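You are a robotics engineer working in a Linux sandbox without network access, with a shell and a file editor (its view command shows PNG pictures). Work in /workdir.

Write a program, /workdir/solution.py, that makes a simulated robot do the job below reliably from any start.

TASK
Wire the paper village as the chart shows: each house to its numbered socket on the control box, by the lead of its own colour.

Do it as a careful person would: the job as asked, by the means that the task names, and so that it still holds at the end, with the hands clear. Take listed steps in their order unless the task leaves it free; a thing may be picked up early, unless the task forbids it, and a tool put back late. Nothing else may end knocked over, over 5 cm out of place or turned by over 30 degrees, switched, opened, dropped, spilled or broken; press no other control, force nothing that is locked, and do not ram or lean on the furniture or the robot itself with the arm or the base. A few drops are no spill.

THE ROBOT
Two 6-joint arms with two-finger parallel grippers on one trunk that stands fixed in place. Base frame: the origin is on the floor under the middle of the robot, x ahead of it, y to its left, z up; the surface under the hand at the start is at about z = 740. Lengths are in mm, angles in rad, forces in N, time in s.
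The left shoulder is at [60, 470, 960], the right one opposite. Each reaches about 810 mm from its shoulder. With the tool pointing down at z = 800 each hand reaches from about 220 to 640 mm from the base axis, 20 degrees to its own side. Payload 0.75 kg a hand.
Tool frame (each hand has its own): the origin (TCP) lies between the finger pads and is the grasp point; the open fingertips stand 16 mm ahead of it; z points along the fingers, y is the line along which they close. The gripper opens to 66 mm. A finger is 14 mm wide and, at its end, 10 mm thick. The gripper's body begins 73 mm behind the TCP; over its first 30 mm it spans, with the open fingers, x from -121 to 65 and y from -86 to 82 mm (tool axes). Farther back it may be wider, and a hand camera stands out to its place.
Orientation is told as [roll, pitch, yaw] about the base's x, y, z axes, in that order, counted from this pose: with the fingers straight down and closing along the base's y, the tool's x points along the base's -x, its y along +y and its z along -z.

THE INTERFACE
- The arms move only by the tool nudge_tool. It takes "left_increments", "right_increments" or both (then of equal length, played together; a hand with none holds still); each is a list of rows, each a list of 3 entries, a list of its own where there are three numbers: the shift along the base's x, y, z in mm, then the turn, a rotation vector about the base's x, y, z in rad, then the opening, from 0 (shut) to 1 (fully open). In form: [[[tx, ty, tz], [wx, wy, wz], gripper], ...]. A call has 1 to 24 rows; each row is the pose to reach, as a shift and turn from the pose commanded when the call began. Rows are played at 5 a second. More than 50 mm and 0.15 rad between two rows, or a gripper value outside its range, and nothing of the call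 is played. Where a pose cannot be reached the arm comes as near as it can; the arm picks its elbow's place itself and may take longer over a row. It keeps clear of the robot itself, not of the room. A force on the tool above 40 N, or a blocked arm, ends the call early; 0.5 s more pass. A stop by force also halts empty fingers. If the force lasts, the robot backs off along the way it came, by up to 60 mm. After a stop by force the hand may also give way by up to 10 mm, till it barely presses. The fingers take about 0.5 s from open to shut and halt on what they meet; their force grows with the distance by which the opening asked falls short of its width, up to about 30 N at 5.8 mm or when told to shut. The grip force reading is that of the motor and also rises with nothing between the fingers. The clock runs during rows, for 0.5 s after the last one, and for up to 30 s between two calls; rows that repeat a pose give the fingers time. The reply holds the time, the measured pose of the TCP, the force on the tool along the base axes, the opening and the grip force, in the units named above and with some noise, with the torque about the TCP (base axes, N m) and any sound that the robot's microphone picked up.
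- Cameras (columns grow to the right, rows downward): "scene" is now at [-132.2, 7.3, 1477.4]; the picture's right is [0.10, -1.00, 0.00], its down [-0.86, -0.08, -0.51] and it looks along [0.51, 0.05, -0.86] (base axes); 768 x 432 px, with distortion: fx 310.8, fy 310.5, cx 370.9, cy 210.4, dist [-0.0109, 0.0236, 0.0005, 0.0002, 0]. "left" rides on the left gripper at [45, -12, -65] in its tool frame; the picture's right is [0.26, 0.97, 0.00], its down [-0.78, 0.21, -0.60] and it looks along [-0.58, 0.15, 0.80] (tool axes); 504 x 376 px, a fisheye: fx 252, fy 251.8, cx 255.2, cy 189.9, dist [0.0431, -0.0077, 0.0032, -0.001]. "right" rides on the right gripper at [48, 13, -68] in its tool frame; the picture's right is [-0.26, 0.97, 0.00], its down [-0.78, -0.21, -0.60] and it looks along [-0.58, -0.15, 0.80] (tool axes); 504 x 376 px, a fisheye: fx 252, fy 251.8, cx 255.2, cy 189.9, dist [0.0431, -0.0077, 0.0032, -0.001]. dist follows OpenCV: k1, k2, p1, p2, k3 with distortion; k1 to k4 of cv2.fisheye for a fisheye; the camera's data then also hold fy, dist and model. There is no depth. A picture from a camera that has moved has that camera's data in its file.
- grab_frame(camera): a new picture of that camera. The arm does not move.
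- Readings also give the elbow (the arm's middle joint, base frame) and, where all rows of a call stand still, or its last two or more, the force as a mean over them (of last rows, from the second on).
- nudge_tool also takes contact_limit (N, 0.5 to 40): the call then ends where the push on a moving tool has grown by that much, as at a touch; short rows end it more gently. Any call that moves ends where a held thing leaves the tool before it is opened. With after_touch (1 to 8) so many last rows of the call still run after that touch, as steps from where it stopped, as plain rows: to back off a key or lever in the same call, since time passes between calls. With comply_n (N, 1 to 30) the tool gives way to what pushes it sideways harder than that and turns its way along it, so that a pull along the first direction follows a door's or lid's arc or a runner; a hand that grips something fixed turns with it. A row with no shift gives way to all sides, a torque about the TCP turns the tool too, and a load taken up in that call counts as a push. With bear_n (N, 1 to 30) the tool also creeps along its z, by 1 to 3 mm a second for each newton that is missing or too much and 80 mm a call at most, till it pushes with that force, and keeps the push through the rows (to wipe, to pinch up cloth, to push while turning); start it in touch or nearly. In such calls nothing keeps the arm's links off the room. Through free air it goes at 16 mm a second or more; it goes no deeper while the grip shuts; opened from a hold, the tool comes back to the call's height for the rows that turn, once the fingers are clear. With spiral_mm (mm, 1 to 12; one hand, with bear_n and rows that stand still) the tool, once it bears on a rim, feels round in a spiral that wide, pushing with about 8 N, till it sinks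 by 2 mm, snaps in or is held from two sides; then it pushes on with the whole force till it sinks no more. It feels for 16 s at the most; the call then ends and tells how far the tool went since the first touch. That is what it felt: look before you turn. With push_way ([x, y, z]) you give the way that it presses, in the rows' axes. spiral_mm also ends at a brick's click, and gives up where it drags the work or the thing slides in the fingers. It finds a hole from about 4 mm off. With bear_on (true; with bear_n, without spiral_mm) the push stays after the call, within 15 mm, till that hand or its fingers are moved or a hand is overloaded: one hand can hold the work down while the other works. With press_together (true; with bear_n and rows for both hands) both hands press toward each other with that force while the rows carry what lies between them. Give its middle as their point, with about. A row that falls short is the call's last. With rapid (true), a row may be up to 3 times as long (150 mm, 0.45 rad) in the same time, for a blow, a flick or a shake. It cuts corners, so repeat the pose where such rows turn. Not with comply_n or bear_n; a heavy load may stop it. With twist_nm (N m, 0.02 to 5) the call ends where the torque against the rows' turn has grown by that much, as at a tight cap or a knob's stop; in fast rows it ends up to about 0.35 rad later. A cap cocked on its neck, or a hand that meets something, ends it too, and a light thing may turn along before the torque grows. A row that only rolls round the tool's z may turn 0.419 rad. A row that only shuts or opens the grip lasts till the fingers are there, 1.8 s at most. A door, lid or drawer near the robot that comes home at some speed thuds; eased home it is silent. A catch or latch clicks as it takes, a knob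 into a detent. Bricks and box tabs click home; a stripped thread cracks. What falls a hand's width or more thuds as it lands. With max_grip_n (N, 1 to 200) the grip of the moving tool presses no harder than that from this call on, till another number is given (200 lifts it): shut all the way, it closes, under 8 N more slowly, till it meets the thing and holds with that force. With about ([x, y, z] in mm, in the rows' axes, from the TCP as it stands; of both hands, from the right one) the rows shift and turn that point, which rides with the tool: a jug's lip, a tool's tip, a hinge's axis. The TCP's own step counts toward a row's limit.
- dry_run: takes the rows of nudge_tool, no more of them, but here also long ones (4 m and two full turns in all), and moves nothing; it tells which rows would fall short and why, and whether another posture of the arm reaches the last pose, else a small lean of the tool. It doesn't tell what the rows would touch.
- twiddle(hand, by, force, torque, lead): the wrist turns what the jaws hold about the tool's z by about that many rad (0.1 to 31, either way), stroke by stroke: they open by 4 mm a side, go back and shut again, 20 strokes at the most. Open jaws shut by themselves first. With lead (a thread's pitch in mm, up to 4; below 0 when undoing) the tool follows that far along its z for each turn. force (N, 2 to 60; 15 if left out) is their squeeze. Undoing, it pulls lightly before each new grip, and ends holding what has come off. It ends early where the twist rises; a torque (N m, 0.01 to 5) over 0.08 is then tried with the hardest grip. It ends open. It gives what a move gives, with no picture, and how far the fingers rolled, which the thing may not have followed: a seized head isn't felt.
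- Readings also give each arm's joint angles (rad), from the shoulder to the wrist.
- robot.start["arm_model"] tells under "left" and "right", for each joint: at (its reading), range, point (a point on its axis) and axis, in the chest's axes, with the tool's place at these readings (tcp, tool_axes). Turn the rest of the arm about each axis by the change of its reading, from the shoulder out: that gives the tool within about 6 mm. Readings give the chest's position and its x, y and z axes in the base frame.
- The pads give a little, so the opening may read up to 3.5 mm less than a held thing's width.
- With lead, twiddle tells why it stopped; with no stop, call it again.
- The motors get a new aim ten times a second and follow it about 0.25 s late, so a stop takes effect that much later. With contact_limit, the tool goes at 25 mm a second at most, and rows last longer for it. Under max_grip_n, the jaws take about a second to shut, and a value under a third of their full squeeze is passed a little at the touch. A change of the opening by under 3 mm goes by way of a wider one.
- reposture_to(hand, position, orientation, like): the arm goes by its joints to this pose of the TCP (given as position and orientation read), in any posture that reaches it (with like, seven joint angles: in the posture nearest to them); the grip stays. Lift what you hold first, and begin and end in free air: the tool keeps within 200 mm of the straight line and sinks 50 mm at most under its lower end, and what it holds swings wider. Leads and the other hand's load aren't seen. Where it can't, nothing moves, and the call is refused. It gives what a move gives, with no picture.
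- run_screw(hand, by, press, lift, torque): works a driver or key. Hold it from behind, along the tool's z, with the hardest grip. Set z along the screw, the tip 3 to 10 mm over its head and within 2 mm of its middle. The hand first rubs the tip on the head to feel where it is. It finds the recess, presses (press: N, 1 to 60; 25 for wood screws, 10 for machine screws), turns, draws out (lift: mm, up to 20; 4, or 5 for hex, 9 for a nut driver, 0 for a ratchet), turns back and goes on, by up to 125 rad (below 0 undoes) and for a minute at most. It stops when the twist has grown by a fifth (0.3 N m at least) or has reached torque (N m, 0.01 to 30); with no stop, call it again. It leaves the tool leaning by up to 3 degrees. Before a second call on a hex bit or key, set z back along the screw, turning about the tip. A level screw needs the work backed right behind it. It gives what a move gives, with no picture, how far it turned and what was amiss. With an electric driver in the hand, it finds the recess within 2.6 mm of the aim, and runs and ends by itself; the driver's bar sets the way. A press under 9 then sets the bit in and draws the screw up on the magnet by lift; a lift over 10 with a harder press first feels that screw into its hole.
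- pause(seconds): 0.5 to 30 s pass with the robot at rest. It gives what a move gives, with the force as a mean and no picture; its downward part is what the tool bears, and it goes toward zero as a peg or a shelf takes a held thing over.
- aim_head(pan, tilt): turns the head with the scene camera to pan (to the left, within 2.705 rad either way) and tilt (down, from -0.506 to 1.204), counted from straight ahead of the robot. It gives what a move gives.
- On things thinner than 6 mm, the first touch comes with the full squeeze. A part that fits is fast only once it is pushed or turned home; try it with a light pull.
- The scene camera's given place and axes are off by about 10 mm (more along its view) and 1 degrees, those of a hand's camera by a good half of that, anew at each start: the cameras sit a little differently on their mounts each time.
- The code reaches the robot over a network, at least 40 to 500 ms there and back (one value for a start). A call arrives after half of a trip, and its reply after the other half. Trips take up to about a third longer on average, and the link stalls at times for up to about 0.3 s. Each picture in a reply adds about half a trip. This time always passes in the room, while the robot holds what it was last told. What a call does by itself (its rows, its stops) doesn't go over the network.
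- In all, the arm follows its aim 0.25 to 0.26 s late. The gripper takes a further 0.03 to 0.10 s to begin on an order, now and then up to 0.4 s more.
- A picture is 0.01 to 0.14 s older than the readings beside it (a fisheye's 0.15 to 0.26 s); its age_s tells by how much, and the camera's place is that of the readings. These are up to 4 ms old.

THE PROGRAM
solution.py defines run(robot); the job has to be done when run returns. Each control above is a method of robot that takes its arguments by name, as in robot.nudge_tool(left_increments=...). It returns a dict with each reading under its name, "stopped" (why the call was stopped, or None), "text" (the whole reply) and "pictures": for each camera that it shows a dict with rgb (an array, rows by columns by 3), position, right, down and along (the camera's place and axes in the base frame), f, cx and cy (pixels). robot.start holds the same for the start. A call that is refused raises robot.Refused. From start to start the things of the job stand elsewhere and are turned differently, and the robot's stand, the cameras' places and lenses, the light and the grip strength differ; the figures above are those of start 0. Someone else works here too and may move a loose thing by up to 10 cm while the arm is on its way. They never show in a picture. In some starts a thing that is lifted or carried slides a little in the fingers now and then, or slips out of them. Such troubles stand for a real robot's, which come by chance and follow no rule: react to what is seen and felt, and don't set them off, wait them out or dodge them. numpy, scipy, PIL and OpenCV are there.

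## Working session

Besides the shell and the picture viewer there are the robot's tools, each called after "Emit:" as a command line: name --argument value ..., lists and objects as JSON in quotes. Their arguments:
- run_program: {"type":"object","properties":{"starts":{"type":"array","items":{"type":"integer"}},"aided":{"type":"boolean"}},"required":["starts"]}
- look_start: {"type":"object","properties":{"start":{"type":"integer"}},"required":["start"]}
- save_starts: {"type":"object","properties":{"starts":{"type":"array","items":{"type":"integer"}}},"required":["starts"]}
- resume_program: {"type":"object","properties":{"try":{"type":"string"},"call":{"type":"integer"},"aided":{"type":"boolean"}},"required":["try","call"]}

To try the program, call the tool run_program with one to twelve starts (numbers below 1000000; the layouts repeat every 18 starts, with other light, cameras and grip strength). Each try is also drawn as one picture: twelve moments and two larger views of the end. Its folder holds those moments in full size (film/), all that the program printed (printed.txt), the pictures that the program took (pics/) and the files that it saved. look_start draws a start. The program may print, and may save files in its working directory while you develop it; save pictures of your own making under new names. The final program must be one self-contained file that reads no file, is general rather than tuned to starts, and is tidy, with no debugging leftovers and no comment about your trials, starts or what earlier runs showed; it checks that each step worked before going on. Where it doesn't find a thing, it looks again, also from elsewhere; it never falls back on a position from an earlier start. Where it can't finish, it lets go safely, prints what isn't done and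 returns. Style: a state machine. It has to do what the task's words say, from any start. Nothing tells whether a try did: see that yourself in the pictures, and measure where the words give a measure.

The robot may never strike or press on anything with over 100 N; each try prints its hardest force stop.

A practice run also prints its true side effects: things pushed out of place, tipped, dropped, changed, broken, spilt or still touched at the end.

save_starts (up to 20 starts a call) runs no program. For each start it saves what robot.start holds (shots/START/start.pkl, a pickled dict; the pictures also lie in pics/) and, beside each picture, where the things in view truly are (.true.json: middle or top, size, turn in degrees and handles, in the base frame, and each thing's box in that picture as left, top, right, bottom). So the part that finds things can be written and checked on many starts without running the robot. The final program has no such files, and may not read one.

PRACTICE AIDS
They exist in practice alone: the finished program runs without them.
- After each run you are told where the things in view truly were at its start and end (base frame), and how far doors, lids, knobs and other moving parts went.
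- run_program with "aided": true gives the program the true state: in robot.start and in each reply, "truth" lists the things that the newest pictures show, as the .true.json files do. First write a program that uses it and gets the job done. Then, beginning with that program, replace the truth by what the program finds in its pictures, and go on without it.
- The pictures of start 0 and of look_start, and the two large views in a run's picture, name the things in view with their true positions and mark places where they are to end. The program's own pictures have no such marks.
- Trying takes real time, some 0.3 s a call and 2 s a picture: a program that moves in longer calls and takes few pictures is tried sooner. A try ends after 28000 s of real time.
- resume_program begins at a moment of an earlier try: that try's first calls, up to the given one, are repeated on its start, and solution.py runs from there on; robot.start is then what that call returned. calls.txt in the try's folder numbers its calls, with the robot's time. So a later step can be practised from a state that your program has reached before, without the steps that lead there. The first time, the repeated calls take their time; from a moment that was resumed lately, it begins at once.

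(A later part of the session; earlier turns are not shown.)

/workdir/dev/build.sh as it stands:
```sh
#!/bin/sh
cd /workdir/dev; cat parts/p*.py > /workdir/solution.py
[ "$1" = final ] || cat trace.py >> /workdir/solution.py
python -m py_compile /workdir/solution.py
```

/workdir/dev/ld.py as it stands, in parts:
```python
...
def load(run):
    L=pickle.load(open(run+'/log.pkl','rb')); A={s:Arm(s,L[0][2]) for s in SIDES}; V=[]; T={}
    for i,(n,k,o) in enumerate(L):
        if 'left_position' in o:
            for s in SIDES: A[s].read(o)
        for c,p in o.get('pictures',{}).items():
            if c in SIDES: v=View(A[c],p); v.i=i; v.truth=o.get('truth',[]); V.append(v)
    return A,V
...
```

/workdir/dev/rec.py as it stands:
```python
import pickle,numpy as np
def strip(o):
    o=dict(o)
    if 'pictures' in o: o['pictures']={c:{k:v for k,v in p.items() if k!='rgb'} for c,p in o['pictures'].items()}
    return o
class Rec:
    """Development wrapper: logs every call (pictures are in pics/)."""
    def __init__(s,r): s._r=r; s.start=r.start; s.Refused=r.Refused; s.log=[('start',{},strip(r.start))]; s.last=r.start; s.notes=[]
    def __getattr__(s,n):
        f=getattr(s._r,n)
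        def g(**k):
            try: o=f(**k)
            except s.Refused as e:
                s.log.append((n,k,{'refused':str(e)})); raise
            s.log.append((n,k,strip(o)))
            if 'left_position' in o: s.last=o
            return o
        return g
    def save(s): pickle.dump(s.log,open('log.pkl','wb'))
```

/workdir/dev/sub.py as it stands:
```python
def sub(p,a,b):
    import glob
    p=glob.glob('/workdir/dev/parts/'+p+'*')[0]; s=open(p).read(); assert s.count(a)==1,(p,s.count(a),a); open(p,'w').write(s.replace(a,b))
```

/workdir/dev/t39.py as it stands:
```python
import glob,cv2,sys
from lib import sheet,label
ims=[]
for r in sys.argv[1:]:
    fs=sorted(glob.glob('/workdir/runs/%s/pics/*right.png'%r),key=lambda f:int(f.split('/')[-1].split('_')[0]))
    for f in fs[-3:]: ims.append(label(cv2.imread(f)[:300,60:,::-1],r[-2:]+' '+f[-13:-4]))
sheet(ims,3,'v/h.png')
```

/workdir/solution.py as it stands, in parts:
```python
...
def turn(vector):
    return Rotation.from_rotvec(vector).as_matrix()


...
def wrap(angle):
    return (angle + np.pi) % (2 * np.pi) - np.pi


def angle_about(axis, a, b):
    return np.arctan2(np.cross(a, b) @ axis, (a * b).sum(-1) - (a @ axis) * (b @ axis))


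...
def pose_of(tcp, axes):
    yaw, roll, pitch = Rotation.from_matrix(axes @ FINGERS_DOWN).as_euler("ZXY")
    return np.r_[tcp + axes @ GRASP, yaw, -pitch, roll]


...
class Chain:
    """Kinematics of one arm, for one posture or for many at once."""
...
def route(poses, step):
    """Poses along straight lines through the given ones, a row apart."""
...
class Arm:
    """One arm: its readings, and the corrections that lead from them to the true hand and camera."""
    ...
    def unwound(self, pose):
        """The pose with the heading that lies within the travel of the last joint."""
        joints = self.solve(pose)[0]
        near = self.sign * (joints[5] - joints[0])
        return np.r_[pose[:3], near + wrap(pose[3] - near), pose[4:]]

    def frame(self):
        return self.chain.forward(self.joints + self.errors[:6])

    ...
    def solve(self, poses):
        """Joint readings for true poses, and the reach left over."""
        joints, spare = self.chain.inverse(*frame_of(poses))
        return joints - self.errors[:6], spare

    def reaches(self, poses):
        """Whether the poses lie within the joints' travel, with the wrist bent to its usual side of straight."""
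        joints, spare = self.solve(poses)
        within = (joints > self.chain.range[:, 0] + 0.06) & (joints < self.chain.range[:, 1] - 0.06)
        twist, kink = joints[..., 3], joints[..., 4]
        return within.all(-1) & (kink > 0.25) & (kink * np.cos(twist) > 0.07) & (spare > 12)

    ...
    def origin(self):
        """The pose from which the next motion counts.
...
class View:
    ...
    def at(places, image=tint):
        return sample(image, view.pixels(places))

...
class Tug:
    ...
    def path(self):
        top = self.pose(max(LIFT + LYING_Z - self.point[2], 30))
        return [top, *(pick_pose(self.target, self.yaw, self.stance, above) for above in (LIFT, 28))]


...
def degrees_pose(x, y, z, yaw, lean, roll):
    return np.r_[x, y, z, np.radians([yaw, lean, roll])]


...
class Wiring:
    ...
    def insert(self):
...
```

```bash
cd /workdir; python - <<'E'
import pickle,glob,numpy as np
s=pickle.load(open('shots/174/start.pkl','rb'))
print(s['text'])
for side in ('left','right'):
    print([ (j['range'], j['at']) for j in s['arm_model'][side]['joints']] if 'joints' in s['arm_model'][side] else s['arm_model'][side])
rows=[]
for f in sorted(glob.glob('shots/*/start.pkl'),key=lambda f:int(f.split('/')[1])):
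    s=pickle.load(open(f,'rb'))
    rows.append((f.split('/')[1],np.round(s['left_position']),np.round(s['left_orientation'],2),np.round(s['right_position']),np.round(s['right_orientation'],2),np.round(s['left_joint angles'],2),np.round(s['right_joint angles'],2)))
print(len(rows))
A=np.array([np.r_[r[1],r[2],r[3],r[4]] for r in rows])
np.set_printoptions(linewidth=200,suppress=True)
print(A.min(0));print(A.max(0));print(np.median(A,0))
for r in rows:
    if abs(r[2]).max()>0.3 or abs(r[4]).max()>0.3 or r[0]=='174': print(*r)
E
sed -n 1,175p dev/parts/p8*.py
```

```text
time: 0.0
left_position: [288.7, -5.3, 1050.6]
left_orientation: [0.019, 0.011, -0.007]
left_wrist_force: [-0.5, 0.0, -0.5]
left_torque: [0.04, 0.05, -0.01]
left_gripper_width: 66.2
left_gripper_force: 0.1
left_joint angles: [1.122, 0.878, 0.0, 0.19, 0.002, 2.096, 1.115]
left_elbow: [175.7, 231.2, 1105.6]
right_position: [320.2, -326.9, 1074.0]
right_orientation: [-0.01, 0.016, 0.003]
right_wrist_force: [0.4, 0.6, -0.2]
right_torque: [-0.05, 0.02, -0.01]
right_gripper_width: 66.1
right_gripper_force: 0.0
right_joint angles: [0.503, -0.194, 0.0, 1.738, 0.0, 1.616, 0.499]
right_elbow: [60.9, -471.0, 1265.1]
chest position: [0.0, -0.0, 959.9]
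chest axes: [[1.0, 0.0, 0.0], [0.0, 1.0, 0.0], [0.0, 0.0, 1.0]]
{'at': [1.12172, 0.87825, 0.0, 0.19007, 0.00192, 2.09527, 1.11492], 'range': [[-3.05433, 3.05433], [-1.81514, 1.22173], [0.0, 0.0], [0.03491, 3.10669], [-3.05433, 3.05433], [-1.8326, 2.19911], [-3.05433, 3.05433]], 'point': [[60.0, 470.0, -48.1], [60.0, 470.0, 0.0], [60.0, 470.0, 0.0], [176.8, 227.8, 145.7], [252.9, 69.9, 242.0], [290.9, -9.1, 290.2], [289.8, -7.1, 185.5]], 'axis': [[0.0, 0.0, -1.0], [0.9008, 0.4342, 0.0], [0.0, 0.0, 0.0], [0.9008, 0.4342, 0.0], [-0.3805, 0.7894, -0.4816], [0.9012, 0.4333, -0.0017], [0.0111, -0.0191, 0.9998]], 'slides': [False, False, False, False, False, False, False], 'tcp': [288.8, -5.3, 90.5], 'tool_axes': [[-0.9999, 0.0069, 0.0104], [0.0071, 0.9998, 0.019], [-0.0103, 0.0191, -0.9998]]}
{'at': [0.503, -0.19303, 0.0, 1.73748, -0.0007, 1.6167, 0.49847], 'range': [[-3.05433, 3.05433], [-1.81514, 1.22173], [0.0, 0.0], [0.03491, 3.10669], [-3.05433, 3.05433], [-1.8326, 2.19911], [-3.05433, 3.05433]], 'point': [[60.0, -470.0, -48.0], [60.0, -470.0, 0.0], [60.0, -470.0, 0.0], [60.8, -469.6, 305.9], [236.0, -373.2, 311.1], [323.6, -325.0, 313.7], [321.8, -326.1, 209.0]], 'axis': [[0.0, 0.0, 1.0], [-0.482, 0.8762, 0.0], [0.0, 0.0, 0.0], [-0.482, 0.8762, 0.0], [0.8759, 0.4819, 0.0263], [-0.482, 0.8762, -0.0007], [-0.0169, -0.0101, -0.9998]], 'slides': [False, False, False, False, False, False, False], 'tcp': [320.2, -327.0, 114.0], 'tool_axes': [[-0.9999, -0.0036, 0.0161], [-0.0038, 0.9999, -0.01], [-0.0161, -0.0101, -0.9998]]}
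136
[ 270.     -5.   1024.      0.02    0.01   -0.01  259.   -415.   1026.     -0.02    0.01    0.  ]
[ 352.    133.   1098.      0.02    0.02   -0.    422.   -118.   1153.     -0.      0.02    0.01]
[ 331.     80.5  1027.      0.02    0.01    0.    320.   -204.   1073.     -0.01    0.01    0.  ]
174 [ 289.   -5. 1051.] [ 0.02  0.01 -0.01] [ 320. -327. 1074.] [-0.01  0.02  0.  ] [1.12 0.88 0.   0.19 0.   2.1  1.12] [ 0.5  -0.19  0.    1.74  0.    1.62  0.5 ]


# ---------------------------------------------------------------- the job

MOST_ROUNDS = 70
MOST_HINDRANCES = 20
ROW_LIMIT = 24
SEAT_GAP = 3.0
DOUBTFUL_GAP = {hole: 1.6 if hole in HOUSES else 1.1 for hole in HOUSES + SOCKETS}
FARTHEST_PERCH = 460.0
FREE = np.zeros(3)
AIMS = ((0, 1), (0, 2.5), (1.5, 2), (-1.5, 2), (0, 4), (0, -1))
PUSH_PROFILE = np.array([0.3, 0.5, 0.7, 0.9, 1.0, 1.0, 1.0, 0.7, 0.4, 0.1])
LOOKOUTS = ((-130, 220, 1030, -15, -11, 0), (-60, 260, 980, 10, -15, 0), (-130, 260, 1000, 15, -32, 0),
            (-100, 140, 940, 0, -8, 0))


def degrees_pose(x, y, z, yaw, lean, roll):
    return np.r_[x, y, z, np.radians([yaw, lean, roll])]


class Hindered(Exception):
    """A motion was stopped, or there is no way for it."""


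class Wiring:
    """The state machine. Each state is a method that returns the next state, or None at the end."""

    def __init__(self, robot):
        self.robot = robot
        self.arms = [Arm(side, robot.start) for side in SIDES]
        self.views = []
        self.village = None
        self.wanted = {}
        self.seated = set()
        self.heard = set()
        self.inspected = False
        self.counts = Counter()
        self.bad_places = {colour: np.zeros((0, 3)) for colour in COLOURS}
        self.table = self.step = self.hold = None

    def run(self):
        state = self.find_village
        while state:
            try:
                state = state()
            except (Hindered, self.robot.Refused) as trouble:
                print("hindered:", trouble)
                self.counts["hindrances"] += 1
                state = self.recover if self.counts["hindrances"] < MOST_HINDRANCES + 5 else self.report

    # ------------------------------------------------------------ moving and looking

    @property
    def room(self):
        return Room(self.village, self.seated)

    def send(self, rows):
        reply = self.robot.nudge_tool(**{arm.side + "_increments": rows[arm] for arm in rows})
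        self.heard.update(re.findall(r"snap|pop", " ".join(re.findall(r"heard:.*", reply["text"]))))
        for arm in self.arms:
            arm.read(reply)
        if reply["stopped"]:
            for arm in rows:
                arm.note_stop()
            raise Hindered(reply["stopped"])

    def move(self, corners, pace=35, bearing=FREE):
        """Move these arms together, each through its corners, by at most pace mm a row."""
        if not corners:
            return
        paths = {arm: route([arm.origin(), *map(arm.unwound, poses)], pace) for arm, poses in corners.items()}
        rows = np.arange(max(map(len, paths.values())) + 1)
        for part in np.array_split(rows, -(-len(rows) // ROW_LIMIT)):
            self.send({arm: arm.rows(path[np.minimum(part, len(path) - 1)], bearing, 0.0)
                       for arm, path in paths.items()})
            if any(arm.is_astray() for arm in paths):
                raise Hindered("a hand didn't get where it was sent")

    def travel(self, goals, pace=35):
        ways = {arm: self.room.way(arm, goal) for arm, goal in goals.items()
                if np.abs((arm.pose() - arm.unwound(goal)) * [1, 1, 1, 100, 100, 100]).max() > 8}
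        if any(way is None for way in ways.values()):
            raise Hindered("no free way")
        self.move(ways, pace)

    def settle(self, arm, pose, tolerance):
        for _ in range(3):
            if np.abs(arm.pose() - pose)[:3].max() < tolerance:
                break
            self.move({arm: [pose]}, 15)

    def set_fingers(self, arm, opening):
        arm.opening = opening
        self.send({arm: [[[0, 0, 0], [0, 0, 0], opening / FULL_OPENING]] * 2})

    def look(self, arm):
        return View(arm, self.robot.grab_frame(camera=arm.side)["pictures"][arm.side])

    def look_and_adjust(self, arm):
        view = self.look(arm)
        view.holes = match_holes(view, self.village, 12)
        view.note_holes()
        if view.holes:
            self.village = adjust(self.arms, self.village)
            view.update()
        return view

    def look_for_plugs(self, arm, colour):
        view = self.look_and_adjust(arm)
        table = Table(self.village, self.seated, [colour])
        table.add(view)
        return table.plugs(colour)

    def beside(self, x, y, z, yaw, lean, roll):
        """For both arms, poses mirrored about the middle of the row of houses; x and y count from there."""
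        poses = {}
        for arm in self.arms:
            for further in range(0, 200, 15):
                place = [x, MIDDLE_Y + arm.sign * (y + further), z - TABLE_Z]
                poses[arm] = degrees_pose(*from_village(self.village, np.array(place)),
                                          arm.sign * yaw, lean, arm.sign * roll)
                if arm.reaches(poses[arm]):
                    break
        return poses

    def make_room(self, arm, places):
        """Park the other arm clear of the places where this one is going to work."""
        for other, perch in self.beside(*LOOKOUTS[0]).items():
            if other is not arm:
                outward = max(other.sign * perch[1], *(other.sign * place[1] + 260 for place in places))
                perch[1] = other.sign * min(outward, FARTHEST_PERCH)
                self.travel({other: perch})

    def holding(self):
        return not isinstance(self.step, Tug) and self.step.arm.opening == 0 and 8 < self.step.arm.width < 14.5

    def shun(self, place):
        self.bad_places[self.step.colour] = np.vstack([self.bad_places[self.step.colour], place])

    def setback(self, what):
        print(f"{self.step.colour} lead: {what}")
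        self.counts[self.step.colour] += 1

    # ------------------------------------------------------------ states: getting to know the scene

    def find_village(self):
        again = self.counts["surveys"]
        self.counts["surveys"] += 1
        if again > 2:
            return self.finish
        for arm in self.arms:
            arm.forget_corrections()
        self.views = []
        for x, y, z, lean in ((400, 0, 990, 55), (360, 0, 900, 40), (330, -70, 920, 35), (330, 70, 920, 35)):
            self.move({arm: [degrees_pose(x, y + arm.sign * (130 + 30 * again) - 30, z, 0, lean - 8 * again, 0)]
                       for arm in self.arms})
            for arm in self.arms:
                view = self.look(arm)
                view.holes = match_row_of_holes(view)
                self.views.append(view)
            if z < 950 and all(any(view.holes for view in self.views if view.arm is arm) for arm in self.arms):
                break
        best = max(self.views, key=lambda view: len(view.holes))
        if not best.holes:
            return self.find_village
        places = best.on_plane(np.array(list(best.holes.values())), (TABLE_Z + HOLE_Z) * UP, UP)
        guess = np.r_[(places - HOLES[list(best.holes)]).mean(0), 0.0]
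        self.village = calibrate(self.arms, self.views, guess)
        return self.measure_arms

    def measure_arms(self):
        for place in ((-110, 260, 850, -25, 22, 8), (-110, 190, 830, 40, 25, -15), (-110, 250, 815, 70, 12, -20),
                      (-130, 270, 900, 0, 5, 10)):
            self.travel(self.beside(*place))
```

```bash
cd /workdir; cat dev/parts/p1*.py
```

```text
"""Wire the paper village: each house to the socket that the chart shows, by the lead of its own colour.

The hand cameras find the row of holes, and the arms' errors are fitted to it. The chart and the houses' colours tell
which lead goes where. Then plug after plug is found on the table, picked up, measured in the fingers, pushed home
and looked at in its seat. Lengths are in mm, angles in rad and forces in N.
"""
import re
from collections import Counter
from functools import cached_property
from itertools import combinations, product

import cv2
import numpy as np
from scipy import ndimage
from scipy.optimize import least_squares, linear_sum_assignment
from scipy.sparse.csgraph import dijkstra
from scipy.spatial.distance import cdist
from scipy.spatial.transform import Rotation

SIDES = ("left", "right")
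AHEAD, LEFT, UP = np.eye(3)
FINGERS_DOWN = np.diag([-1.0, 1.0, -1.0])
JOINTS = [0, 1, 3, 4, 5, 6]
GRASP = np.array([0.0, 0.0, 11.0])


# ---------------------------------------------------------------- geometry

def unit(v):
    return v / np.linalg.norm(v, axis=-1, keepdims=True)


def turn(vector):
    return Rotation.from_rotvec(vector).as_matrix()


def turn_about(axis, angles):
    angles, cross = np.asarray(angles)[..., None, None], np.cross(np.eye(3), axis)
    return np.eye(3) + np.sin(angles) * cross + (1 - np.cos(angles)) * (cross @ cross)


def apply(matrix, vector):
    return (matrix @ vector[..., None])[..., 0]


def transposed(matrix):
    return np.swapaxes(matrix, -1, -2)


def wrap(angle):
    return (angle + np.pi) % (2 * np.pi) - np.pi


def angle_about(axis, a, b):
    return np.arctan2(np.cross(a, b) @ axis, (a * b).sum(-1) - (a @ axis) * (b @ axis))


def heading(yaw):
    return np.stack([np.cos(yaw), np.sin(yaw), np.zeros_like(yaw)], -1)


def frame_of(pose):
    """TCP and tool axes of a pose.

    A pose is [x, y, z, yaw, lean, roll]: the point between the fingertips that a plug's axis runs through, the
    heading of that axis, the lean of the fingers toward the pin, and their roll about the axis.
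    """
    pose = np.asarray(pose, float)
    axes = turn_about(UP, pose[..., 3]) @ turn_about(AHEAD, pose[..., 5]) @ turn_about(LEFT, -pose[..., 4])
    axes = axes @ FINGERS_DOWN
    return pose[..., :3] - axes @ GRASP, axes


def pose_of(tcp, axes):
    yaw, roll, pitch = Rotation.from_matrix(axes @ FINGERS_DOWN).as_euler("ZXY")
    return np.r_[tcp + axes @ GRASP, yaw, -pitch, roll]


def shifted(pose, shift):
    return pose + np.r_[shift, 0.0, 0.0, 0.0]


class Chain:
    """Kinematics of one arm, for one posture or for many at once."""

    def __init__(self, model, chest):
        self.at = np.array(model["at"])[JOINTS]
        self.range = np.array(model["range"])[JOINTS]
        self.points = np.array(model["point"])[JOINTS] + chest
        self.axes = unit(np.array(model["axis"])[JOINTS])
        self.tcp = np.array(model["tcp"]) + chest
        self.tool = Rotation.from_matrix(np.array(model["tool_axes"]).T).as_matrix()

    def forward(self, joints):
        rotation, shift = np.eye(3), np.zeros(3)
        for j, (point, axis) in enumerate(zip(self.points, self.axes)):
            step = turn_about(axis, joints[..., j] - self.at[j])
            shift = shift + apply(rotation, point - step @ point)
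            rotation = rotation @ step
        return rotation @ self.tcp + shift, rotation @ self.tool

    def inverse(self, tcp, tool):
        """Joint angles with the elbow up and the wrist unflipped, and the reach left over in mm."""
        axis = self.axes
        shoulder, elbow, wrist = self.points[[1, 2, 4]]
        upper, fore = elbow - shoulder, wrist - elbow
        whole = tool @ self.tool.T
        goal = tcp + whole @ (wrist - self.tcp) - shoulder
        span, a, b = np.linalg.norm(goal, axis=-1), np.linalg.norm(upper), np.linalg.norm(fore)
        bend = angle_about(axis[2], upper, fore)
        d0 = angle_about(axis[0], upper + fore, goal)
        d2 = np.sign(bend) * np.arccos(np.clip((span**2 - a * a - b * b) / (2 * a * b), -1, 1)) - bend
        d1 = angle_about(axis[1], upper + turn_about(axis[2], d2) @ fore, apply(turn_about(axis[0], -d0), goal))
        rest = transposed(turn_about(axis[0], d0) @ turn_about(axis[1], d1) @ turn_about(axis[2], d2)) @ whole
        kink = angle_about(axis[4], axis[3], axis[5])
        d4 = np.sign(kink) * np.arccos(np.clip(rest @ axis[5] @ axis[3], -1, 1)) - kink
        d3 = angle_about(axis[3], turn_about(axis[4], d4) @ axis[5], rest @ axis[5])
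        rest = transposed(turn_about(axis[3], d3) @ turn_about(axis[4], d4)) @ rest
        d5 = angle_about(axis[5], axis[4], rest @ axis[4])
        return wrap(self.at + np.stack([d0, d1, d2, d3, d4, d5], -1)), a + b - span


class Lens:
    """A fisheye camera's mapping between rays and pixels."""

    def __init__(self, picture):
        self.focal = np.array([picture["f"], picture["fy"]])
        self.centre = np.array([picture["cx"], picture["cy"]])
        self.series = np.r_[picture["dist"][3::-1], 1.0]

    def pixels(self, rays):
        radius = np.hypot(rays[..., 0], rays[..., 1]) + 1e-9
        angle = np.arctan2(radius, rays[..., 2])
        scale = angle * np.polyval(self.series, np.minimum(angle, 1.3) ** 2) / radius
        return rays[..., :2] * scale[..., None] * self.focal + self.centre

    def rays(self, pixels):
        plane = (np.asarray(pixels, float) - self.centre) / self.focal
        angle = radius = np.linalg.norm(plane, axis=-1, keepdims=True) + 1e-9
        for _ in range(6):
            angle = radius / np.polyval(self.series, angle**2)
        return np.concatenate([plane / radius * np.sin(angle), np.cos(angle)], -1)
```

```bash
cd /workdir; python - <<'E'
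import pickle,glob,numpy as np,sys
sys.path.insert(0,'.')
import solution as S
np.set_printoptions(linewidth=200,suppress=True,precision=3)
out=[]
for f in sorted(glob.glob('shots/*/start.pkl'),key=lambda f:int(f.split('/')[1])):
    s=pickle.load(open(f,'rb'))
    for side in S.SIDES:
        c=S.Chain(s['arm_model'][side],np.array(s['chest position']))
        sh,el,wr=c.points[[1,2,4]]
        out.append((int(f.split('/')[1]),side=='left',S.angle_about(c.axes[2],el-sh,wr-el),c.at[2],S.angle_about(c.axes[4],c.axes[3],c.axes[5]),c.at[4],*s[side+'_position']))
out=np.array(out)
for l in (1,0):
    o=out[out[:,1]==l]
    print(o[np.argsort(o[:,2])][:12]); print(o[:,2:].min(0),o[:,2:].max(0))
E
sed -n 175,520p dev/parts/p8*.py
```

```text
[[ 174.       1.      -0.006    0.19     2.095    2.095  288.7     -5.3   1050.6  ]
 [1056.       1.       0.189    0.384    2.017    2.017  289.       3.6   1057.8  ]
 [   2.       1.       0.224    0.42     1.936    1.936  352.2     20.5   1024.5  ]
 [1002.       1.       0.351    0.546    1.953    1.953  288.7     15.5   1063.4  ]
 [1038.       1.       0.353    0.549    1.876    1.876  351.8     27.8   1024.2  ]
 [1052.       1.       0.362    0.558    1.872    1.872  351.6     28.1   1025.3  ]
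 [  84.       1.       0.385    0.581    1.955    1.955  287.8     24.1   1072.8  ]
 [1064.       1.       0.392    0.588    1.971    1.971  287.      31.6   1084.3  ]
 [  80.       1.       0.418    0.613    1.846    1.846  351.3     32.3   1025.1  ]
 [1031.       1.       0.425    0.621    1.844    1.844  351.7     33.4   1025.   ]
 [  12.       1.       0.441    0.636    1.837    1.837  288.5     -1.6   1024.3  ]
 [ 102.       1.       0.464    0.659    1.895    1.895  288.3     22.2   1060.2  ]]
[  -0.006    0.19     1.566    1.566  270.4     -5.3   1024.2  ] [   1.142    1.338    2.095    2.095  352.2    133.2   1097.7  ]
[[   9.       0.       1.009    1.205    1.82     1.82   308.8   -172.5   1118.1  ]
 [1029.       0.       1.018    1.214    1.792    1.792  312.7   -166.1   1107.9  ]
 [ 100.       0.       1.021    1.217    1.776    1.776  261.3   -124.4   1100.7  ]
 [1078.       0.       1.024    1.22     1.763    1.763  263.    -121.    1095.4  ]
 [  88.       0.       1.024    1.22     1.769    1.769  315.3   -160.2   1098.8  ]
 [1017.       0.       1.033    1.229    1.774    1.774  260.3   -126.8   1101.3  ]
 [ 107.       0.       1.038    1.234    1.846    1.846  299.8   -188.3   1130.6  ]
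 [ 104.       0.       1.041    1.237    1.889    1.889  290.4   -202.8   1146.7  ]
 [1065.       0.       1.041    1.237    1.774    1.774  312.4   -166.2   1102.9  ]
 [1059.       0.       1.043    1.239    1.908    1.908  285.7   -209.5   1153.   ]
 [1076.       0.       1.047    1.243    1.764    1.764  260.    -127.5   1098.8  ]
 [  91.       0.       1.048    1.244    1.782    1.782  310.4   -170.9   1106.7  ]]
[   1.009    1.205    1.486    1.486  258.9   -414.9   1026.4  ] [   1.604    1.8      1.908    1.908  421.9   -118.1   1153.   ]
            self.travel(self.beside(*place))
            self.views += [self.look(arm) for arm in self.arms]
        self.village = calibrate(self.arms, self.views, self.village)
        for arm in self.arms:
            views = [view for view in self.views if view.arm is arm]
            if len(arm.sightings) < 10 or sum(bool(view.holes) for view in views) < 3 or strain([arm]) > 80:
                return self.find_village
            arm.white = white_of(views, self.village)
        return self.read_chart

    def read_chart(self):
        for place in (None, (-90, 130, 1010, 0, 60, 0), (-60, 240, 1040, -15, 50, 0), (-130, 170, 960, 15, 55, 0)):
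            if place:
                self.travel(self.beside(*place))
                self.views += [self.look_and_adjust(arm) for arm in self.arms]
            houses = house_colours(self.views, self.village)
            readings = Counter(tuple(row) for row in (chart_colours(view, self.village) for view in self.views) if row)
            if houses and readings:
                sockets = readings.most_common(1)[0][0]
                self.wanted = dict(zip(HOUSES + SOCKETS, houses + list(sockets)))
                print("houses:", *houses, "- sockets 1 to 5:", *sockets)
                self.views = []
                return self.look_over_table
        return self.find_village

    # ------------------------------------------------------------ states: what to do next

    def holes_of(self, colour, seated):
        return [hole for hole in self.wanted if self.wanted[hole] == colour and (hole in self.seated) == seated]

    def look_over_table(self):
        self.step = None
        self.counts["rounds"] += 1
        if "pop" in self.heard or len(self.seated) == len(HOLES):
            return self.inspect
        if self.counts["rounds"] > MOST_ROUNDS:
            return self.finish
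        loose = Counter(colour for hole, colour in self.wanted.items() if hole not in self.seated)
        begun = {colour for colour in loose if loose[colour] == 1}
        self.table = Table(self.village, self.seated, begun if begun and not self.counts["searches"] else loose)
        for place in LOOKOUTS:
            self.travel(self.beside(*place))
            for arm in self.arms:
                self.table.add(self.look(arm))
            found = {colour: self.table.plugs(colour)[:loose[colour]] for colour in self.table.colours}
            picks = {plug: self.picks_of(plug, plugs) for plugs in found.values() for plug in plugs}
            if sum(plug.likeness > 0.54 and bool(picks[plug]) for plug in picks) == sum(map(loose.get, found)):
                break
        for colour, plugs in found.items():
            found[colour] = [plug for plug in plugs if picks[plug] or plug.likeness > 0.5]
        if any(not found[colour] for colour in begun) and not self.inspected:
            return self.inspect
        self.step = self.choose_step(found, picks)
        if self.step:
            self.inspected = False
            return self.approach if isinstance(self.step, Pick) else self.tug
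        self.counts["searches"] += 1
        return self.inspect if self.counts["searches"] < 5 else self.finish

    def choose_step(self, found, picks):
        """Free the plugs that can't be picked up, then take the leads in turn from the village outward."""
        steps = []
        for colour, plugs in found.items():
            stuck = [plug.centre for plug in plugs if not picks[plug]]
            anchors = from_village(self.village, HOLES[self.holes_of(colour, True)])
            unseen = 2 - len(anchors) - len(plugs)
            rank = 4 * self.counts[colour] + 15 * unseen - 60 * len(anchors) - 20 * bool(stuck)
            steps += [(rank + min(self.village[0] - plug.centre[0] for plug in plugs) / 6 + pick.cost / 3, pick)
                      for plug in plugs for pick in picks[plug]]
            if not plugs and self.inspected:
                stuck, rank = self.table.far_end(colour, anchors), rank + 100
            if stuck:
                cable = self.table.cable(colour)
                tugs = [Tug(self.room, arm, self.table, colour, cable, np.array(stuck), anchors,
                            self.bad_places[colour]) for arm in self.arms]
                steps += [(rank + 10 * self.counts[colour, "tugs"] - 5 + min(tug.cost, 200) / 10, tug)
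                          for tug in tugs if np.isfinite(tug.cost)]
        return min(steps, key=lambda entry: entry[0])[1] if steps else None

    def picks_of(self, plug, plugs):
        """The possible picks of this plug; their cost includes the ways of the whole lead and the crowding."""
        tries = (np.linalg.norm(self.bad_places[plug.colour] - plug.centre, axis=1) < 25).sum()
        holes = self.holes_of(plug.colour, False)
        places = dict(zip(holes, from_village(self.village, HOLES[holes])))
        picks = []
        for arm, hole in product(self.arms, holes if tries < 2 else []):
            pick = Pick(self.room, arm, plug, hole, 1.5)
            pick.cost += np.linalg.norm(plug.centre - places[hole]) / 15
            pick.cost += 2.5 * max(0, 7 - room_for_fingers(self.table, plug.colour, plug.centre, plug.yaw))
            for other, other_hole in product(set(plugs) - {plug}, set(holes) - {hole}):
                pick.cost += np.linalg.norm(other.centre - places[other_hole]) / 15
                pick.cost += max(0, np.linalg.norm(other.centre - places[hole]) - LEAD_LENGTH) / 5
            if np.isfinite(pick.cost):
                picks.append(pick)
        return picks

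    # ------------------------------------------------------------ states: one plug

    def touch_down(self):
        """From above the step's place, set the fingertips lightly on the table and shut them."""
        step, arm = self.step, self.step.arm
        self.move({arm: [step.pose(25), step.pose(11)]}, 15)
        self.settle(arm, step.pose(11), 3.0)
        for above in (-2.5, -5.5, -8.5):
            self.move({arm: [step.pose(above)]}, 6, -UP)
            if arm.force[2] > 5.5:
                break
        if arm.force[2] > 13:
            excess = arm.force * (1 - 9 / arm.force[2])
            self.send({arm: arm.rows([arm.origin()] * 2, -unit(excess), -np.linalg.norm(excess))})
        self.set_fingers(arm, 0)

    def tug(self):
        step, arm = self.step, self.step.arm
        self.counts[step.colour, "tugs"] += 1
        self.shun(step.point)
        self.make_room(arm, [step.point, step.target])
        arm.opening = PICK_OPENING
        self.travel({arm: step.pose(HOVER)})
        view = self.look_and_adjust(arm)
        self.table.add(view)
        points, yaws, doubts = self.table.cable(step.colour, [view])
        yaws = np.full_like(yaws, step.yaw)
        misses = np.linalg.norm(points - step.point, axis=1) + 4 * doubts
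        near = (misses < 22) & can_pick(self.room, arm, points, yaws, step.stance)
        if near.any():
            step.point = points[near][(misses + crowding(self.table, step.colour, points, yaws))[near].argmin()]
        self.touch_down()
        if arm.width > 0.5:
            self.move({arm: step.path()}, 20)
        else:
            self.setback("cable not gripped")
        self.set_fingers(arm, PICK_OPENING)
        return self.look_over_table

    def approach(self):
        arm, colour, hole = self.step.arm, self.step.colour, self.step.hole
        self.make_room(arm, [self.step.plug.centre, from_village(self.village, HOLES[hole])])
        arm.opening = PICK_OPENING
        for _ in range(3):
            expected = self.step.plug
            self.travel({arm: self.step.pose(HOVER)})
            plugs = self.look_for_plugs(arm, colour)
            plug = min(plugs, key=lambda plug: expected.off_sight(plug.centre), default=None)
            if plug is None or np.linalg.norm(plug.centre - expected.centre) > 130:
                break
            plug.meet(expected)
            self.step = Pick(self.room, arm, plug, hole)
            if np.isinf(self.step.cost):
                break
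            if np.linalg.norm(plug.centre - expected.centre) < 20 and abs(wrap(plug.yaw - expected.yaw)) < 0.3:
                return self.grasp
        self.setback("no plug where it can be picked up")
        self.shun(expected.centre)
        return self.look_over_table

    def grasp(self):
        """Grip the plug, draw its pin out from under whatever lies across it, and lift it."""
        step, arm = self.step, self.step.arm
        self.touch_down()
        if not self.holding():
            self.setback("plug not gripped")
            return self.leave_lying
        back = -DRAW_BACK * heading(step.plug.yaw)
        if not can_pick(self.room, arm, step.plug.centre + back, step.plug.yaw, step.stance):
            back = np.zeros(3)
        self.move({arm: [shifted(step.pose(above), back) for above in (4, HOVER)]}, 15)
        self.hold = Hold(step.stance[0])
        self.hold.measure(self.look(arm), step.colour)
        if self.hold.tangled and self.counts[step.colour, "tangles"] < 3:
            return self.put_back
        if not self.hold.is_sound():
            self.setback("plug lies badly in the fingers")
        return self.carry if self.can_seat() else self.lay_down

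    def put_back(self):
        """Set a plug down that has brought up another lead; it has to be drawn clear of that first."""
        self.setback("another lead came up with the plug")
        self.counts[self.step.colour, "tangles"] += 1
        self.shun(self.step.plug.centre)
        self.move({self.step.arm: [self.step.pose(3)]}, 10, -UP)
        return self.leave_lying

    def leave_lying(self):
        self.shun(self.step.plug.centre)
        self.set_fingers(self.step.arm, PICK_OPENING)
        self.move({self.step.arm: [self.step.pose(HOVER)]}, 15)
        return self.look_over_table

    def seating_roll(self):
        return roll_for(self.room, self.step.arm, self.step.hole, self.hold.centre, self.hold.lean)

    def can_seat(self):
        return self.holding() and self.hold.is_sound() and self.seating_roll() is not None

    def at_hole(self, gap, aside=0.0, above=0.0):
        return plug_pose(self.village, self.step.hole, self.hold.centre, self.hold.lean, self.seating_roll(),
                         [-gap, aside, above])

    def gap(self):
        """By how many mm the held plug is short of its seat."""
        return (self.at_hole(0) - self.step.arm.pose())[:3] @ heading(self.village[3])

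    def press(self, gaps, forces, aside, above):
        """Bring the held plug to these gaps, a row for each, bearing toward the hole with these forces."""
        arm, seat = self.step.arm, self.at_hole(0, aside, above)
        path = np.array([shifted(seat, -gap * heading(self.village[3])) for gap in gaps])
        try:
            self.send({arm: arm.rows(path, heading(self.village[3]), forces)})
        except Hindered as stop:
            print("push ended early:", stop)

    def push(self, aside=0.0, above=0.0):
        """Push the held plug home if its pin has found the hole. Returns whether it snapped in."""
        self.heard.discard("snap")
        for force, inside in ((12, PIN - 0.5), (20, PIN - 2.5)):
            if self.holding() and self.gap() < inside and "snap" not in self.heard:
                self.press([5, 3, 1, 0, 0, 0, 0, 0, 0, 0], force * PUSH_PROFILE, aside, above)
        return "snap" in self.heard

    def carry(self):
        self.travel({self.step.arm: self.at_hole(PIN + 24, above=20)}, 25)
        return self.insert

    def insert(self):
        step, arm = self.step, self.step.arm
        for aside, above in AIMS:
            self.move({arm: [self.at_hole(PIN + 16, above=-3)]}, 12)
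            self.hold.measure(self.look_and_adjust(arm), step.colour)
            if not self.can_seat():
                break
            for gap in (PIN + 9, PIN + 3):
                self.move({arm: [self.at_hole(gap, aside, above)]}, 8)
            self.press([11, 9.5, 8, 6.5, 6.5, 6.5], [0, 0, 1.5, 3, 3, 3], aside, above)
            if self.push(aside, above) or self.gap() < 1.5 or not self.holding():
                return self.let_go
            self.move({arm: [self.at_hole(PIN + 22)]}, 8)
        self.setback("plug didn't go in")
        return self.lay_down

    def push_home(self):
        """Grip a plug that stands out from its seat and push it in; every third time, take it out instead."""
        step, arm = self.step, self.step.arm
        self.counts[step.hole, "pushes"] += 1
        self.hold = Hold(step.lean)
        goal = self.at_hole(step.gap)
        over = shifted(goal, -HOVER * frame_of(goal)[1][:, 2])
        self.make_room(arm, [goal])
        arm.opening = PICK_OPENING
        self.travel({arm: over})
        self.settle(arm, over, 3.0)
        self.move({arm: [goal]}, 10)
        self.settle(arm, goal, 2.0)
        self.set_fingers(arm, 0)
        if self.holding() and self.counts[step.hole, "pushes"] % 3 == 0:
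            return self.take_out
        if self.push() or self.gap() < 4 or not self.holding():
            return self.let_go
        self.move({arm: [self.at_hole(PIN + 22)]}, 8)
        return self.insert

    def take_out(self):
        """Draw out a plug that won't go home, to start afresh: a cable may be caught between it and its seat."""
        self.setback("plug won't go home")
        self.move({self.step.arm: [self.at_hole(PIN + 22)]}, 8)
        return self.lay_down

    def let_go(self):
        step, arm = self.step, self.step.arm
        self.set_fingers(arm, 20)
        self.move({arm: [shifted(arm.pose(), -35 * arm.frame()[1][:, 2])]}, 12)
        gap = gap_of([self.look(arm)], self.village, step.hole, step.colour)
        if gap is None or gap > SEAT_GAP:
            self.setback("plug not seen in its seat")
            return self.inspect
        self.seated.add(step.hole)
        return self.look_over_table

    def lay_down(self):
        """Lay the held plug on a free place from which it is easy to pick up for its hole."""
        step, arm, room = self.step, self.step.arm, self.room
        if not self.holding():
            self.setback("plug lost")
            self.set_fingers(arm, PICK_OPENING)
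            return self.inspect
        spots = grid(self.village[0] - np.arange(70, TABLE_DEPTH - 55, 12), self.village[1] + np.arange(-440, 340, 25),
                     [LYING_Z], np.radians([-70, -35, 0, 35, 70]))
        centres, yaws = spots[:, :3], spots[:, 3]
        here = arm.pose()
        costs = np.linalg.norm(centres - here[:3], axis=1) / 50 + np.abs(wrap(yaws - here[3]))
        costs += 1.5 * np.maximum(14 - room_for_fingers(self.table, step.colour, centres, yaws), 0)
        costs += 4 * (np.linalg.norm(centres[:, None] - self.bad_places[step.colour], axis=2) < 40).sum(1)
        for anchor in from_village(self.village, HOLES[self.holes_of(step.colour, True)]):
            costs += np.maximum(np.linalg.norm(centres - anchor, axis=1) - 400, 0)
        usual, stance = np.radians([20, 0]), np.array([np.clip(here[4], 0.1, 0.7), 0.0])
        takers = [can_pick(room, other, centres, yaws + turned, usual, 5.0) for other in self.arms
                  if usual_roll(room, other, step.hole, usual[0]) is not None for turned in (-0.25, 0.25)]
        costs += 100 * ~np.reshape(takers, (-1, 2, len(costs))).all(1).any(0)
        costs += 1000 * ~can_pick(room, arm, centres, yaws, stance)
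        centre, yaw = centres[costs.argmin()], yaws[costs.argmin()]
        if isinstance(step, Pick):
            self.shun(step.plug.centre)
        self.travel({arm: pick_pose(centre - 20 * heading(yaw), yaw, stance, HOVER)}, 25)
        self.move({arm: [pick_pose(centre, yaw, stance, 2)]}, 10, -UP)
        self.set_fingers(arm, PICK_OPENING)
        self.move({arm: [pick_pose(centre, yaw, stance, HOVER)]}, 15)
        return self.look_over_table

    # ------------------------------------------------------------ states: troubles and the end

    def turn_wrist_back(self, arm):
        """Lift a hand whose wrist has turned over, and bring the arm into its usual posture."""
        _, y, z = arm.frame()[0]
        top = max(z, TABLE_Z + 260)
        self.send({arm: [[[0, 0, rise], [0, 0, 0], arm.opening / FULL_OPENING] for rise in np.linspace(0, top - z, 9)]})
        arm.read(self.robot.reposture_to(hand=arm.side, position=[350, y, top], orientation=[0, 0, 0],
                                         like=self.robot.start[arm.side + "_joint angles"]))
        arm.aim = arm.pose()

    def recover(self):
        """After a stop: back off, lay down what is held, and see what still holds."""
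        step = self.step
        if step:
            self.counts[step.colour] += 1
            if self.holding() and self.counts["hindrances"] % 3:
                pose = step.arm.pose()
                self.move({step.arm: [shifted(pose, 10 * UP - 25 * heading(pose[3]))]}, 8)
                return self.lay_down
            self.set_fingers(step.arm, PICK_OPENING)
        for arm in self.arms:
            if arm.turned_over:
                self.turn_wrist_back(arm)
        self.move({arm: [shifted(arm.pose(), -35 * arm.frame()[1][:, 2])] for arm in self.arms
                   if arm.pose()[2] < TABLE_Z + 200}, 12)
        if self.counts["hindrances"] > MOST_HINDRANCES:
            return self.finish
        return self.inspect if self.wanted else self.find_village

    def inspect(self):
        """See anew which plugs are seated, and whether one has to be pushed home."""
        self.step = None
        self.heard.clear()
        self.inspected = True
        views = []
        for place in ((-30, 290, 930, 0, 0, 0), (-30, 130, 930, 0, 0, 0), (-90, 220, 890, 0, 15, 0)):
            self.travel(self.beside(*place))
```

```bash
cd /workdir/dev; python - <<'E'
from sub import sub
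sub('p1',"d2 = np.sign(bend) * np.arccos(","d2 = np.arccos(")
sub('p1',"d4 = np.sign(kink) * np.arccos(","d4 = np.arccos(")
sub('p8','''        again = self.counts["surveys"]
        self.counts["surveys"] += 1
        if again > 2:
            return self.finish
''','''        if self.counts["surveys"] == MOST_SURVEYS:
            return self.finish
        again = self.counts["surveys"] % 3
        self.counts["surveys"] += 1
''')
sub('p8','MOST_ROUNDS = 70\n','MOST_SURVEYS = 6\nMOST_ROUNDS = 70\n')
E
./build.sh final; python lint.py; diff solution_043.py ../solution.py; cd ..; cat > dev/t80.py <<'E'
import pickle,glob,numpy as np,sys,importlib.util
def load(p):
    sp=importlib.util.spec_from_file_location('m',p); m=importlib.util.module_from_spec(sp); sp.loader.exec_module(m); return m
np.set_printoptions(linewidth=200,suppress=True,precision=3)
for p in ('dev/solution_043.py','solution.py'):
    S=load(p); out=[]
    for f in sorted(glob.glob('shots/*/start.pkl'),key=lambda f:int(f.split('/')[1])):
        s=pickle.load(open(f,'rb'))
        for side in S.SIDES:
            a=S.Arm(side,s)
            goal=S.degrees_pose(400,a.sign*130-30,990,0,55,0)
            path=S.route([a.origin(),a.unwound(goal)],35)
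            path=np.vstack([path,path[-1]])
            t0,R0=a.frame()
            rows=a.rows(path,S.FREE,0.0)
            end=S.pose_of(t0+rows[-1][0],S.turn(rows[-1][1])@R0)
            J=a.solve(path)[0]
            out.append((int(f.split('/')[1]),side=='left',np.linalg.norm((end-goal)[:3]),np.abs(S.wrap((end-goal)[3:])).max(),len(rows),a.reaches(path).mean(),a.solve(path)[1].min(),J[:,4].min(),np.abs(J[:,3]).max(),np.abs(np.diff(J,axis=0)).max()))
    out=np.array(out); print(p); print(out[np.argsort(-out[:,3])][:4]); print(out[np.argsort(out[:,6])][:6]); print(out[:,2:].min(0),out[:,2:].max(0))
E
python dev/t80.py; sed -n 520,600p dev/parts/p8*.py
```

```text
attrs never read set()
1660 lines
112c112
<         d2 = np.sign(bend) * np.arccos(np.clip((span**2 - a * a - b * b) / (2 * a * b), -1, 1)) - bend
---
>         d2 = np.arccos(np.clip((span**2 - a * a - b * b) / (2 * a * b), -1, 1)) - bend
116c116
<         d4 = np.sign(kink) * np.arccos(np.clip(rest @ axis[5] @ axis[3], -1, 1)) - kink
---
>         d4 = np.arccos(np.clip(rest @ axis[5] @ axis[3], -1, 1)) - kink
1108a1109
> MOST_SURVEYS = 6
1252,1254c1253
<         again = self.counts["surveys"]
<         self.counts["surveys"] += 1
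<         if again > 2:
---
>         if self.counts["surveys"] == MOST_SURVEYS:
1255a1255,1256
>         again = self.counts["surveys"] % 3
>         self.counts["surveys"] += 1
dev/solution_043.py
[[1006.       0.       7.756    0.016   11.       1.     146.697    0.906    1.15     0.161]
 [  79.       0.       7.779    0.016   11.       1.     139.895    0.907    1.15     0.162]
 [1025.       0.       7.75     0.016   11.       1.     137.593    0.907    1.15     0.162]
 [  15.       0.       7.649    0.016   11.       1.     122.22     0.889    1.151    0.178]]
[[ 174.       1.       5.105    0.008   11.       0.      14.999    1.961    0.938    0.195]
 [1056.       1.       4.896    0.009   11.       1.      17.455    0.994    1.097    0.183]
 [   2.       1.       4.532    0.009   11.       1.      19.289    0.994    1.097    0.18 ]
 [1002.       1.       3.573    0.005   11.       1.      23.209    0.994    1.097    0.159]
 [1038.       1.       4.469    0.009   11.       1.      24.27     0.994    1.097    0.16 ]
 [1052.       1.       4.479    0.009   11.       1.      24.368    0.994    1.097    0.16 ]]
[ 2.646  0.003 10.     0.    14.999  0.879  0.938  0.145] [  8.637   0.016  11.      1.    191.771   1.961   1.151   0.226]
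solution.py
[[1006.       0.       7.756    0.016   11.       1.     146.697    0.906    1.15     0.161]
 [  79.       0.       7.779    0.016   11.       1.     139.895    0.907    1.15     0.162]
 [1025.       0.       7.75     0.016   11.       1.     137.593    0.907    1.15     0.162]
 [  15.       0.       7.649    0.016   11.       1.     122.22     0.889    1.151    0.178]]
[[ 174.       1.       4.855    0.009   11.       1.      14.999    0.994    1.097    0.195]
 [1056.       1.       4.896    0.009   11.       1.      17.455    0.994    1.097    0.183]
 [   2.       1.       4.532    0.009   11.       1.      19.289    0.994    1.097    0.18 ]
 [1002.       1.       3.573    0.005   11.       1.      23.209    0.994    1.097    0.159]
 [1038.       1.       4.469    0.009   11.       1.      24.27     0.994    1.097    0.16 ]
 [1052.       1.       4.479    0.009   11.       1.      24.368    0.994    1.097    0.16 ]]
[ 2.646  0.003 10.     1.    14.999  0.879  1.096  0.145] [  8.637   0.016  11.      1.    191.771   0.995   1.151   0.226]
        for place in ((-30, 290, 930, 0, 0, 0), (-30, 130, 930, 0, 0, 0), (-90, 220, 890, 0, 15, 0)):
            self.travel(self.beside(*place))
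            views += [self.look(arm) for arm in self.arms]
        gaps = {hole: gap_of(views, self.village, hole, colour) for hole, colour in self.wanted.items()}
        gaps = {hole: gap for hole, gap in gaps.items() if gap is not None}
        self.seated = {hole for hole in gaps if gaps[hole] <= SEAT_GAP}
        for hole in sorted(gaps, key=gaps.get, reverse=True):
            pushes = self.counts[hole, "pushes"]
            if gaps[hole] > DOUBTFUL_GAP[hole] + 0.6 * (pushes % 3) and pushes < 8:
                room = Room(self.village, self.seated - {hole})
                nudges = [Nudge(room, arm, self.wanted[hole], hole, gaps[hole]) for arm in self.arms]
                self.step = min(nudges, key=lambda nudge: nudge.cost - nudge.arm.sign * HOLE_Y[hole] / 1e4)
                if np.isfinite(self.step.cost):
                    self.seated.discard(hole)
                    return self.push_home
        return self.finish if len(self.seated) == len(HOLES) else self.look_over_table

    def finish(self):
        self.step = None
        if self.wanted:
            self.travel(self.beside(*LOOKOUTS[0]))
        return self.report

    def report(self):
        if not self.wanted:
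            print("not done: couldn't make out the village and its chart; nothing is wired")
        elif len(self.seated) == len(HOLES):
            print("done: every house is wired to its socket")
        for hole in sorted(set(self.wanted) - self.seated):
            place = "its house" if hole in HOUSES else f"socket {SOCKETS.index(hole) + 1}"
            print(f"not done: the {self.wanted[hole]} lead isn't plugged into {place}")
        return None


def run(robot):
    Wiring(robot).run()
```

```bash
cd /workdir/dev; python t39.py 045_start183 045_start184 045_start185; ls -la v/h.png
```

```text
-rw-r--r-- 1 agent agent 1660790 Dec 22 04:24 v/h.png
```

```bash
cd /workdir/dev; cat parts/opts.py 2>/dev/null || cat opts.py; cat trace.py 2>/dev/null || cat parts/trace.py; cat build.sh
```

```text
TMAX=2400; NMAX=11; RESUME=None
STATES='find_village measure_arms read_chart look_over_table tug approach grasp put_back leave_lying carry insert push_home take_out let_go lay_down recover inspect finish'
HOOK=None

# ---- development trace (not part of the final program)
import sys,time,pickle,traceback; sys.path.insert(0,'/workdir/dev')
from rec import Rec
np.set_printoptions(suppress=True,precision=1,linewidth=200)
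exec(open('/workdir/dev/opts.py').read())
class Enough(Exception): pass
def run(robot):
    r=Rec(robot)
    if RESUME:
        import glob
        run_='/workdir/runs/'+RESUME[0]; L=pickle.load(open(run_+'/log.pkl','rb')); S=pickle.load(open(run_+'/snaps.pkl','rb')); now=r.start; r.start=L[0][2]; r.log[0]=('start',{},L[0][2])
    job=Wiring(r)
    if RESUME:
        F=dict(zip([i for i,l in enumerate(L) if l[0]=='grab_frame'],[f for f in sorted(glob.glob(run_+'/pics/*.png')) if '/000_' not in f]))
        A={a.side:a for a in job.arms}; sn=[s for s in S if s[1]=='read_chart'][0]; V=[]
        for a,e in zip(job.arms,sn[3]): a.errors=e
        for i in F:
            if i<=sn[0]:
                side=L[i][1]['camera']; p=dict(L[i][2]['pictures'][side]); p['rgb']=cv2.imread(F[i])[:,:,::-1]; V.append(View(A[side],p)); V[-1].holes=match_holes(V[-1],sn[2],8)
        job.village=calibrate(job.arms,V,sn[2]); last=[l[2] for l in L[:RESUME[1]+1] if 'left_position' in l[2]][-1]
        for a,w in zip(job.arms,sn[4]): a.white=w; a.read(last); a.aim=a.pose(); a.opening=24.
        job.wanted=dict(zip(HOUSES+SOCKETS,'red yellow blue green pink yellow green pink red blue'.split())); job.find_village=lambda: job.inspect; r.last=last
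    pass; f=open('trace.txt','w'); snaps=[]
    D=np.array([1,1,1,57.3,57.3,57.3])
    def T(*a): print('%d t%.0f'%(len(r.log)-1,r.last['time']),*a,file=f,flush=True)
    g=globals(); oprint=print
    def truth(c):
        tr=r.log[-1][2].get('truth',[]); return ' '.join('(%d,%d,%d|%d)'%(*t['centre'],t.get('tilt')) for t in tr if t['name']==c+' plug')
    def state(n):
        o=getattr(job,n)
        def w():
            s=job.step
            if r.last['time']>TMAX or (n=='look_over_table' and len(job.seated)>=NMAX): raise Enough()
            d=''
            if isinstance(s,Pick) and n in('approach','grasp'): d='%s %s hole %d %s yaw %.0f L%.2f stance %s cost %.1f'%(s.arm.side,s.colour,s.hole,s.plug.centre,np.degrees(s.plug.yaw),s.plug.likeness,np.degrees(s.stance),s.cost)
            if n=='push_home': d='%s %s hole %d gap %.1f'%(s.arm.side,s.colour,s.hole,s.gap); oprint(len(r.log)-1,'push_home',d)
            if n=='tug': d='%s %s %s yaw %.0f -> %s stance %s cost %.1f'%(s.arm.side,s.colour,s.point,np.degrees(s.yaw),s.target[:2],np.degrees(s.stance),s.cost)
            T('==',n,d,'cpu %.0f'%time.process_time())
            snaps.append((len(r.log)-1,n,None if job.village is None else job.village.copy(),[a.errors.copy() for a in job.arms],[a.white for a in job.arms],set(job.seated)))
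            if n=='read_chart': T(job.village*[1,1,1,57.3],[(len(a.sightings),a.errors*np.r_[[57.3]*6,1,1,1,[57.3]*3]) for a in job.arms])
            if n in('approach','tug'): T('   plugs',' '.join('%s(%d,%d,%d|%d %.2f)'%(p.colour[0],*p.centre[:2],p.centre[2]-746,np.degrees(p.yaw),p.likeness) for c in COLOURS for p in job.table.plugs(c)))
            return o()
        setattr(job,n,w)
    for n in [n for n in STATES.split() if hasattr(job,n)]: state(n)
    osend=job.send
    def send(rows):
        try: osend(rows)
        finally:
          o=r.last
          for a,p in rows.items():
            e=a.pose()-a.aim; e[3:]=wrap(e[3:])
            T('  ',a.side[0],len(p),a.aim*D,'e',e*D,'F',np.array(o.get(a.side+'_mean force',o[a.side+'_wrist_force'])),'w',a.width,*[l for l in o['text'].split('\n') if not l.startswith(('left_','right_','chest','head ','time','left j','right j','stops so'))])
    job.send=send
    op=job.press
    def press(gaps,forces,*a): op(gaps,forces,*a); T('   press',max(forces),'gap %.1f'%job.gap(),a)
    job.press=press
    oh=Hold.measure
    def hi(s,v,c): oh(s,v,c); T('   hold',s.offsets*[1,1,1,57.3],'lean %.0f L%.2f'%(np.degrees(s.lean),s.likeness),'holes',list(map(int,v.holes)),truth(c))
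    Hold.measure=hi
    os_=gap_of
    def so(v,vil,h,c):
        x=os_(v,vil,h,c)
        if job.step: T('   seat',h,c,'gap',x,truth(c))
        elif x is not None: T('   ins',h,c,'gap',x)
        return x
    g['gap_of']=so
    def pr(*a,**k):
        if 'file' in k: return oprint(*a,**k)
        if a[0]!='houses:' or ' '.join(a[1:6]+a[7:])!='red yellow blue green pink yellow green pink red blue': oprint(len(r.log)-1,*[str(x)[:70] for x in a])
        T('!!',*a)
    g['print']=pr
    if HOOK: exec(open('/workdir/dev/'+HOOK).read(),g); g['hook'](job,r,T)
    try: job.run()
    except Enough: print('cut',sorted(job.seated))
    except Exception: print(traceback.format_exc()[-900:])
    finally: r.save(); pickle.dump(snaps,open('snaps.pkl','wb')); print('rounds',job.counts['rounds'],'t',r.last['time'],'cpu %.0f'%time.process_time())
#!/bin/sh
cd /workdir/dev; cat parts/p*.py > /workdir/solution.py
[ "$1" = final ] || cat trace.py >> /workdir/solution.py
python -m py_compile /workdir/solution.py
```

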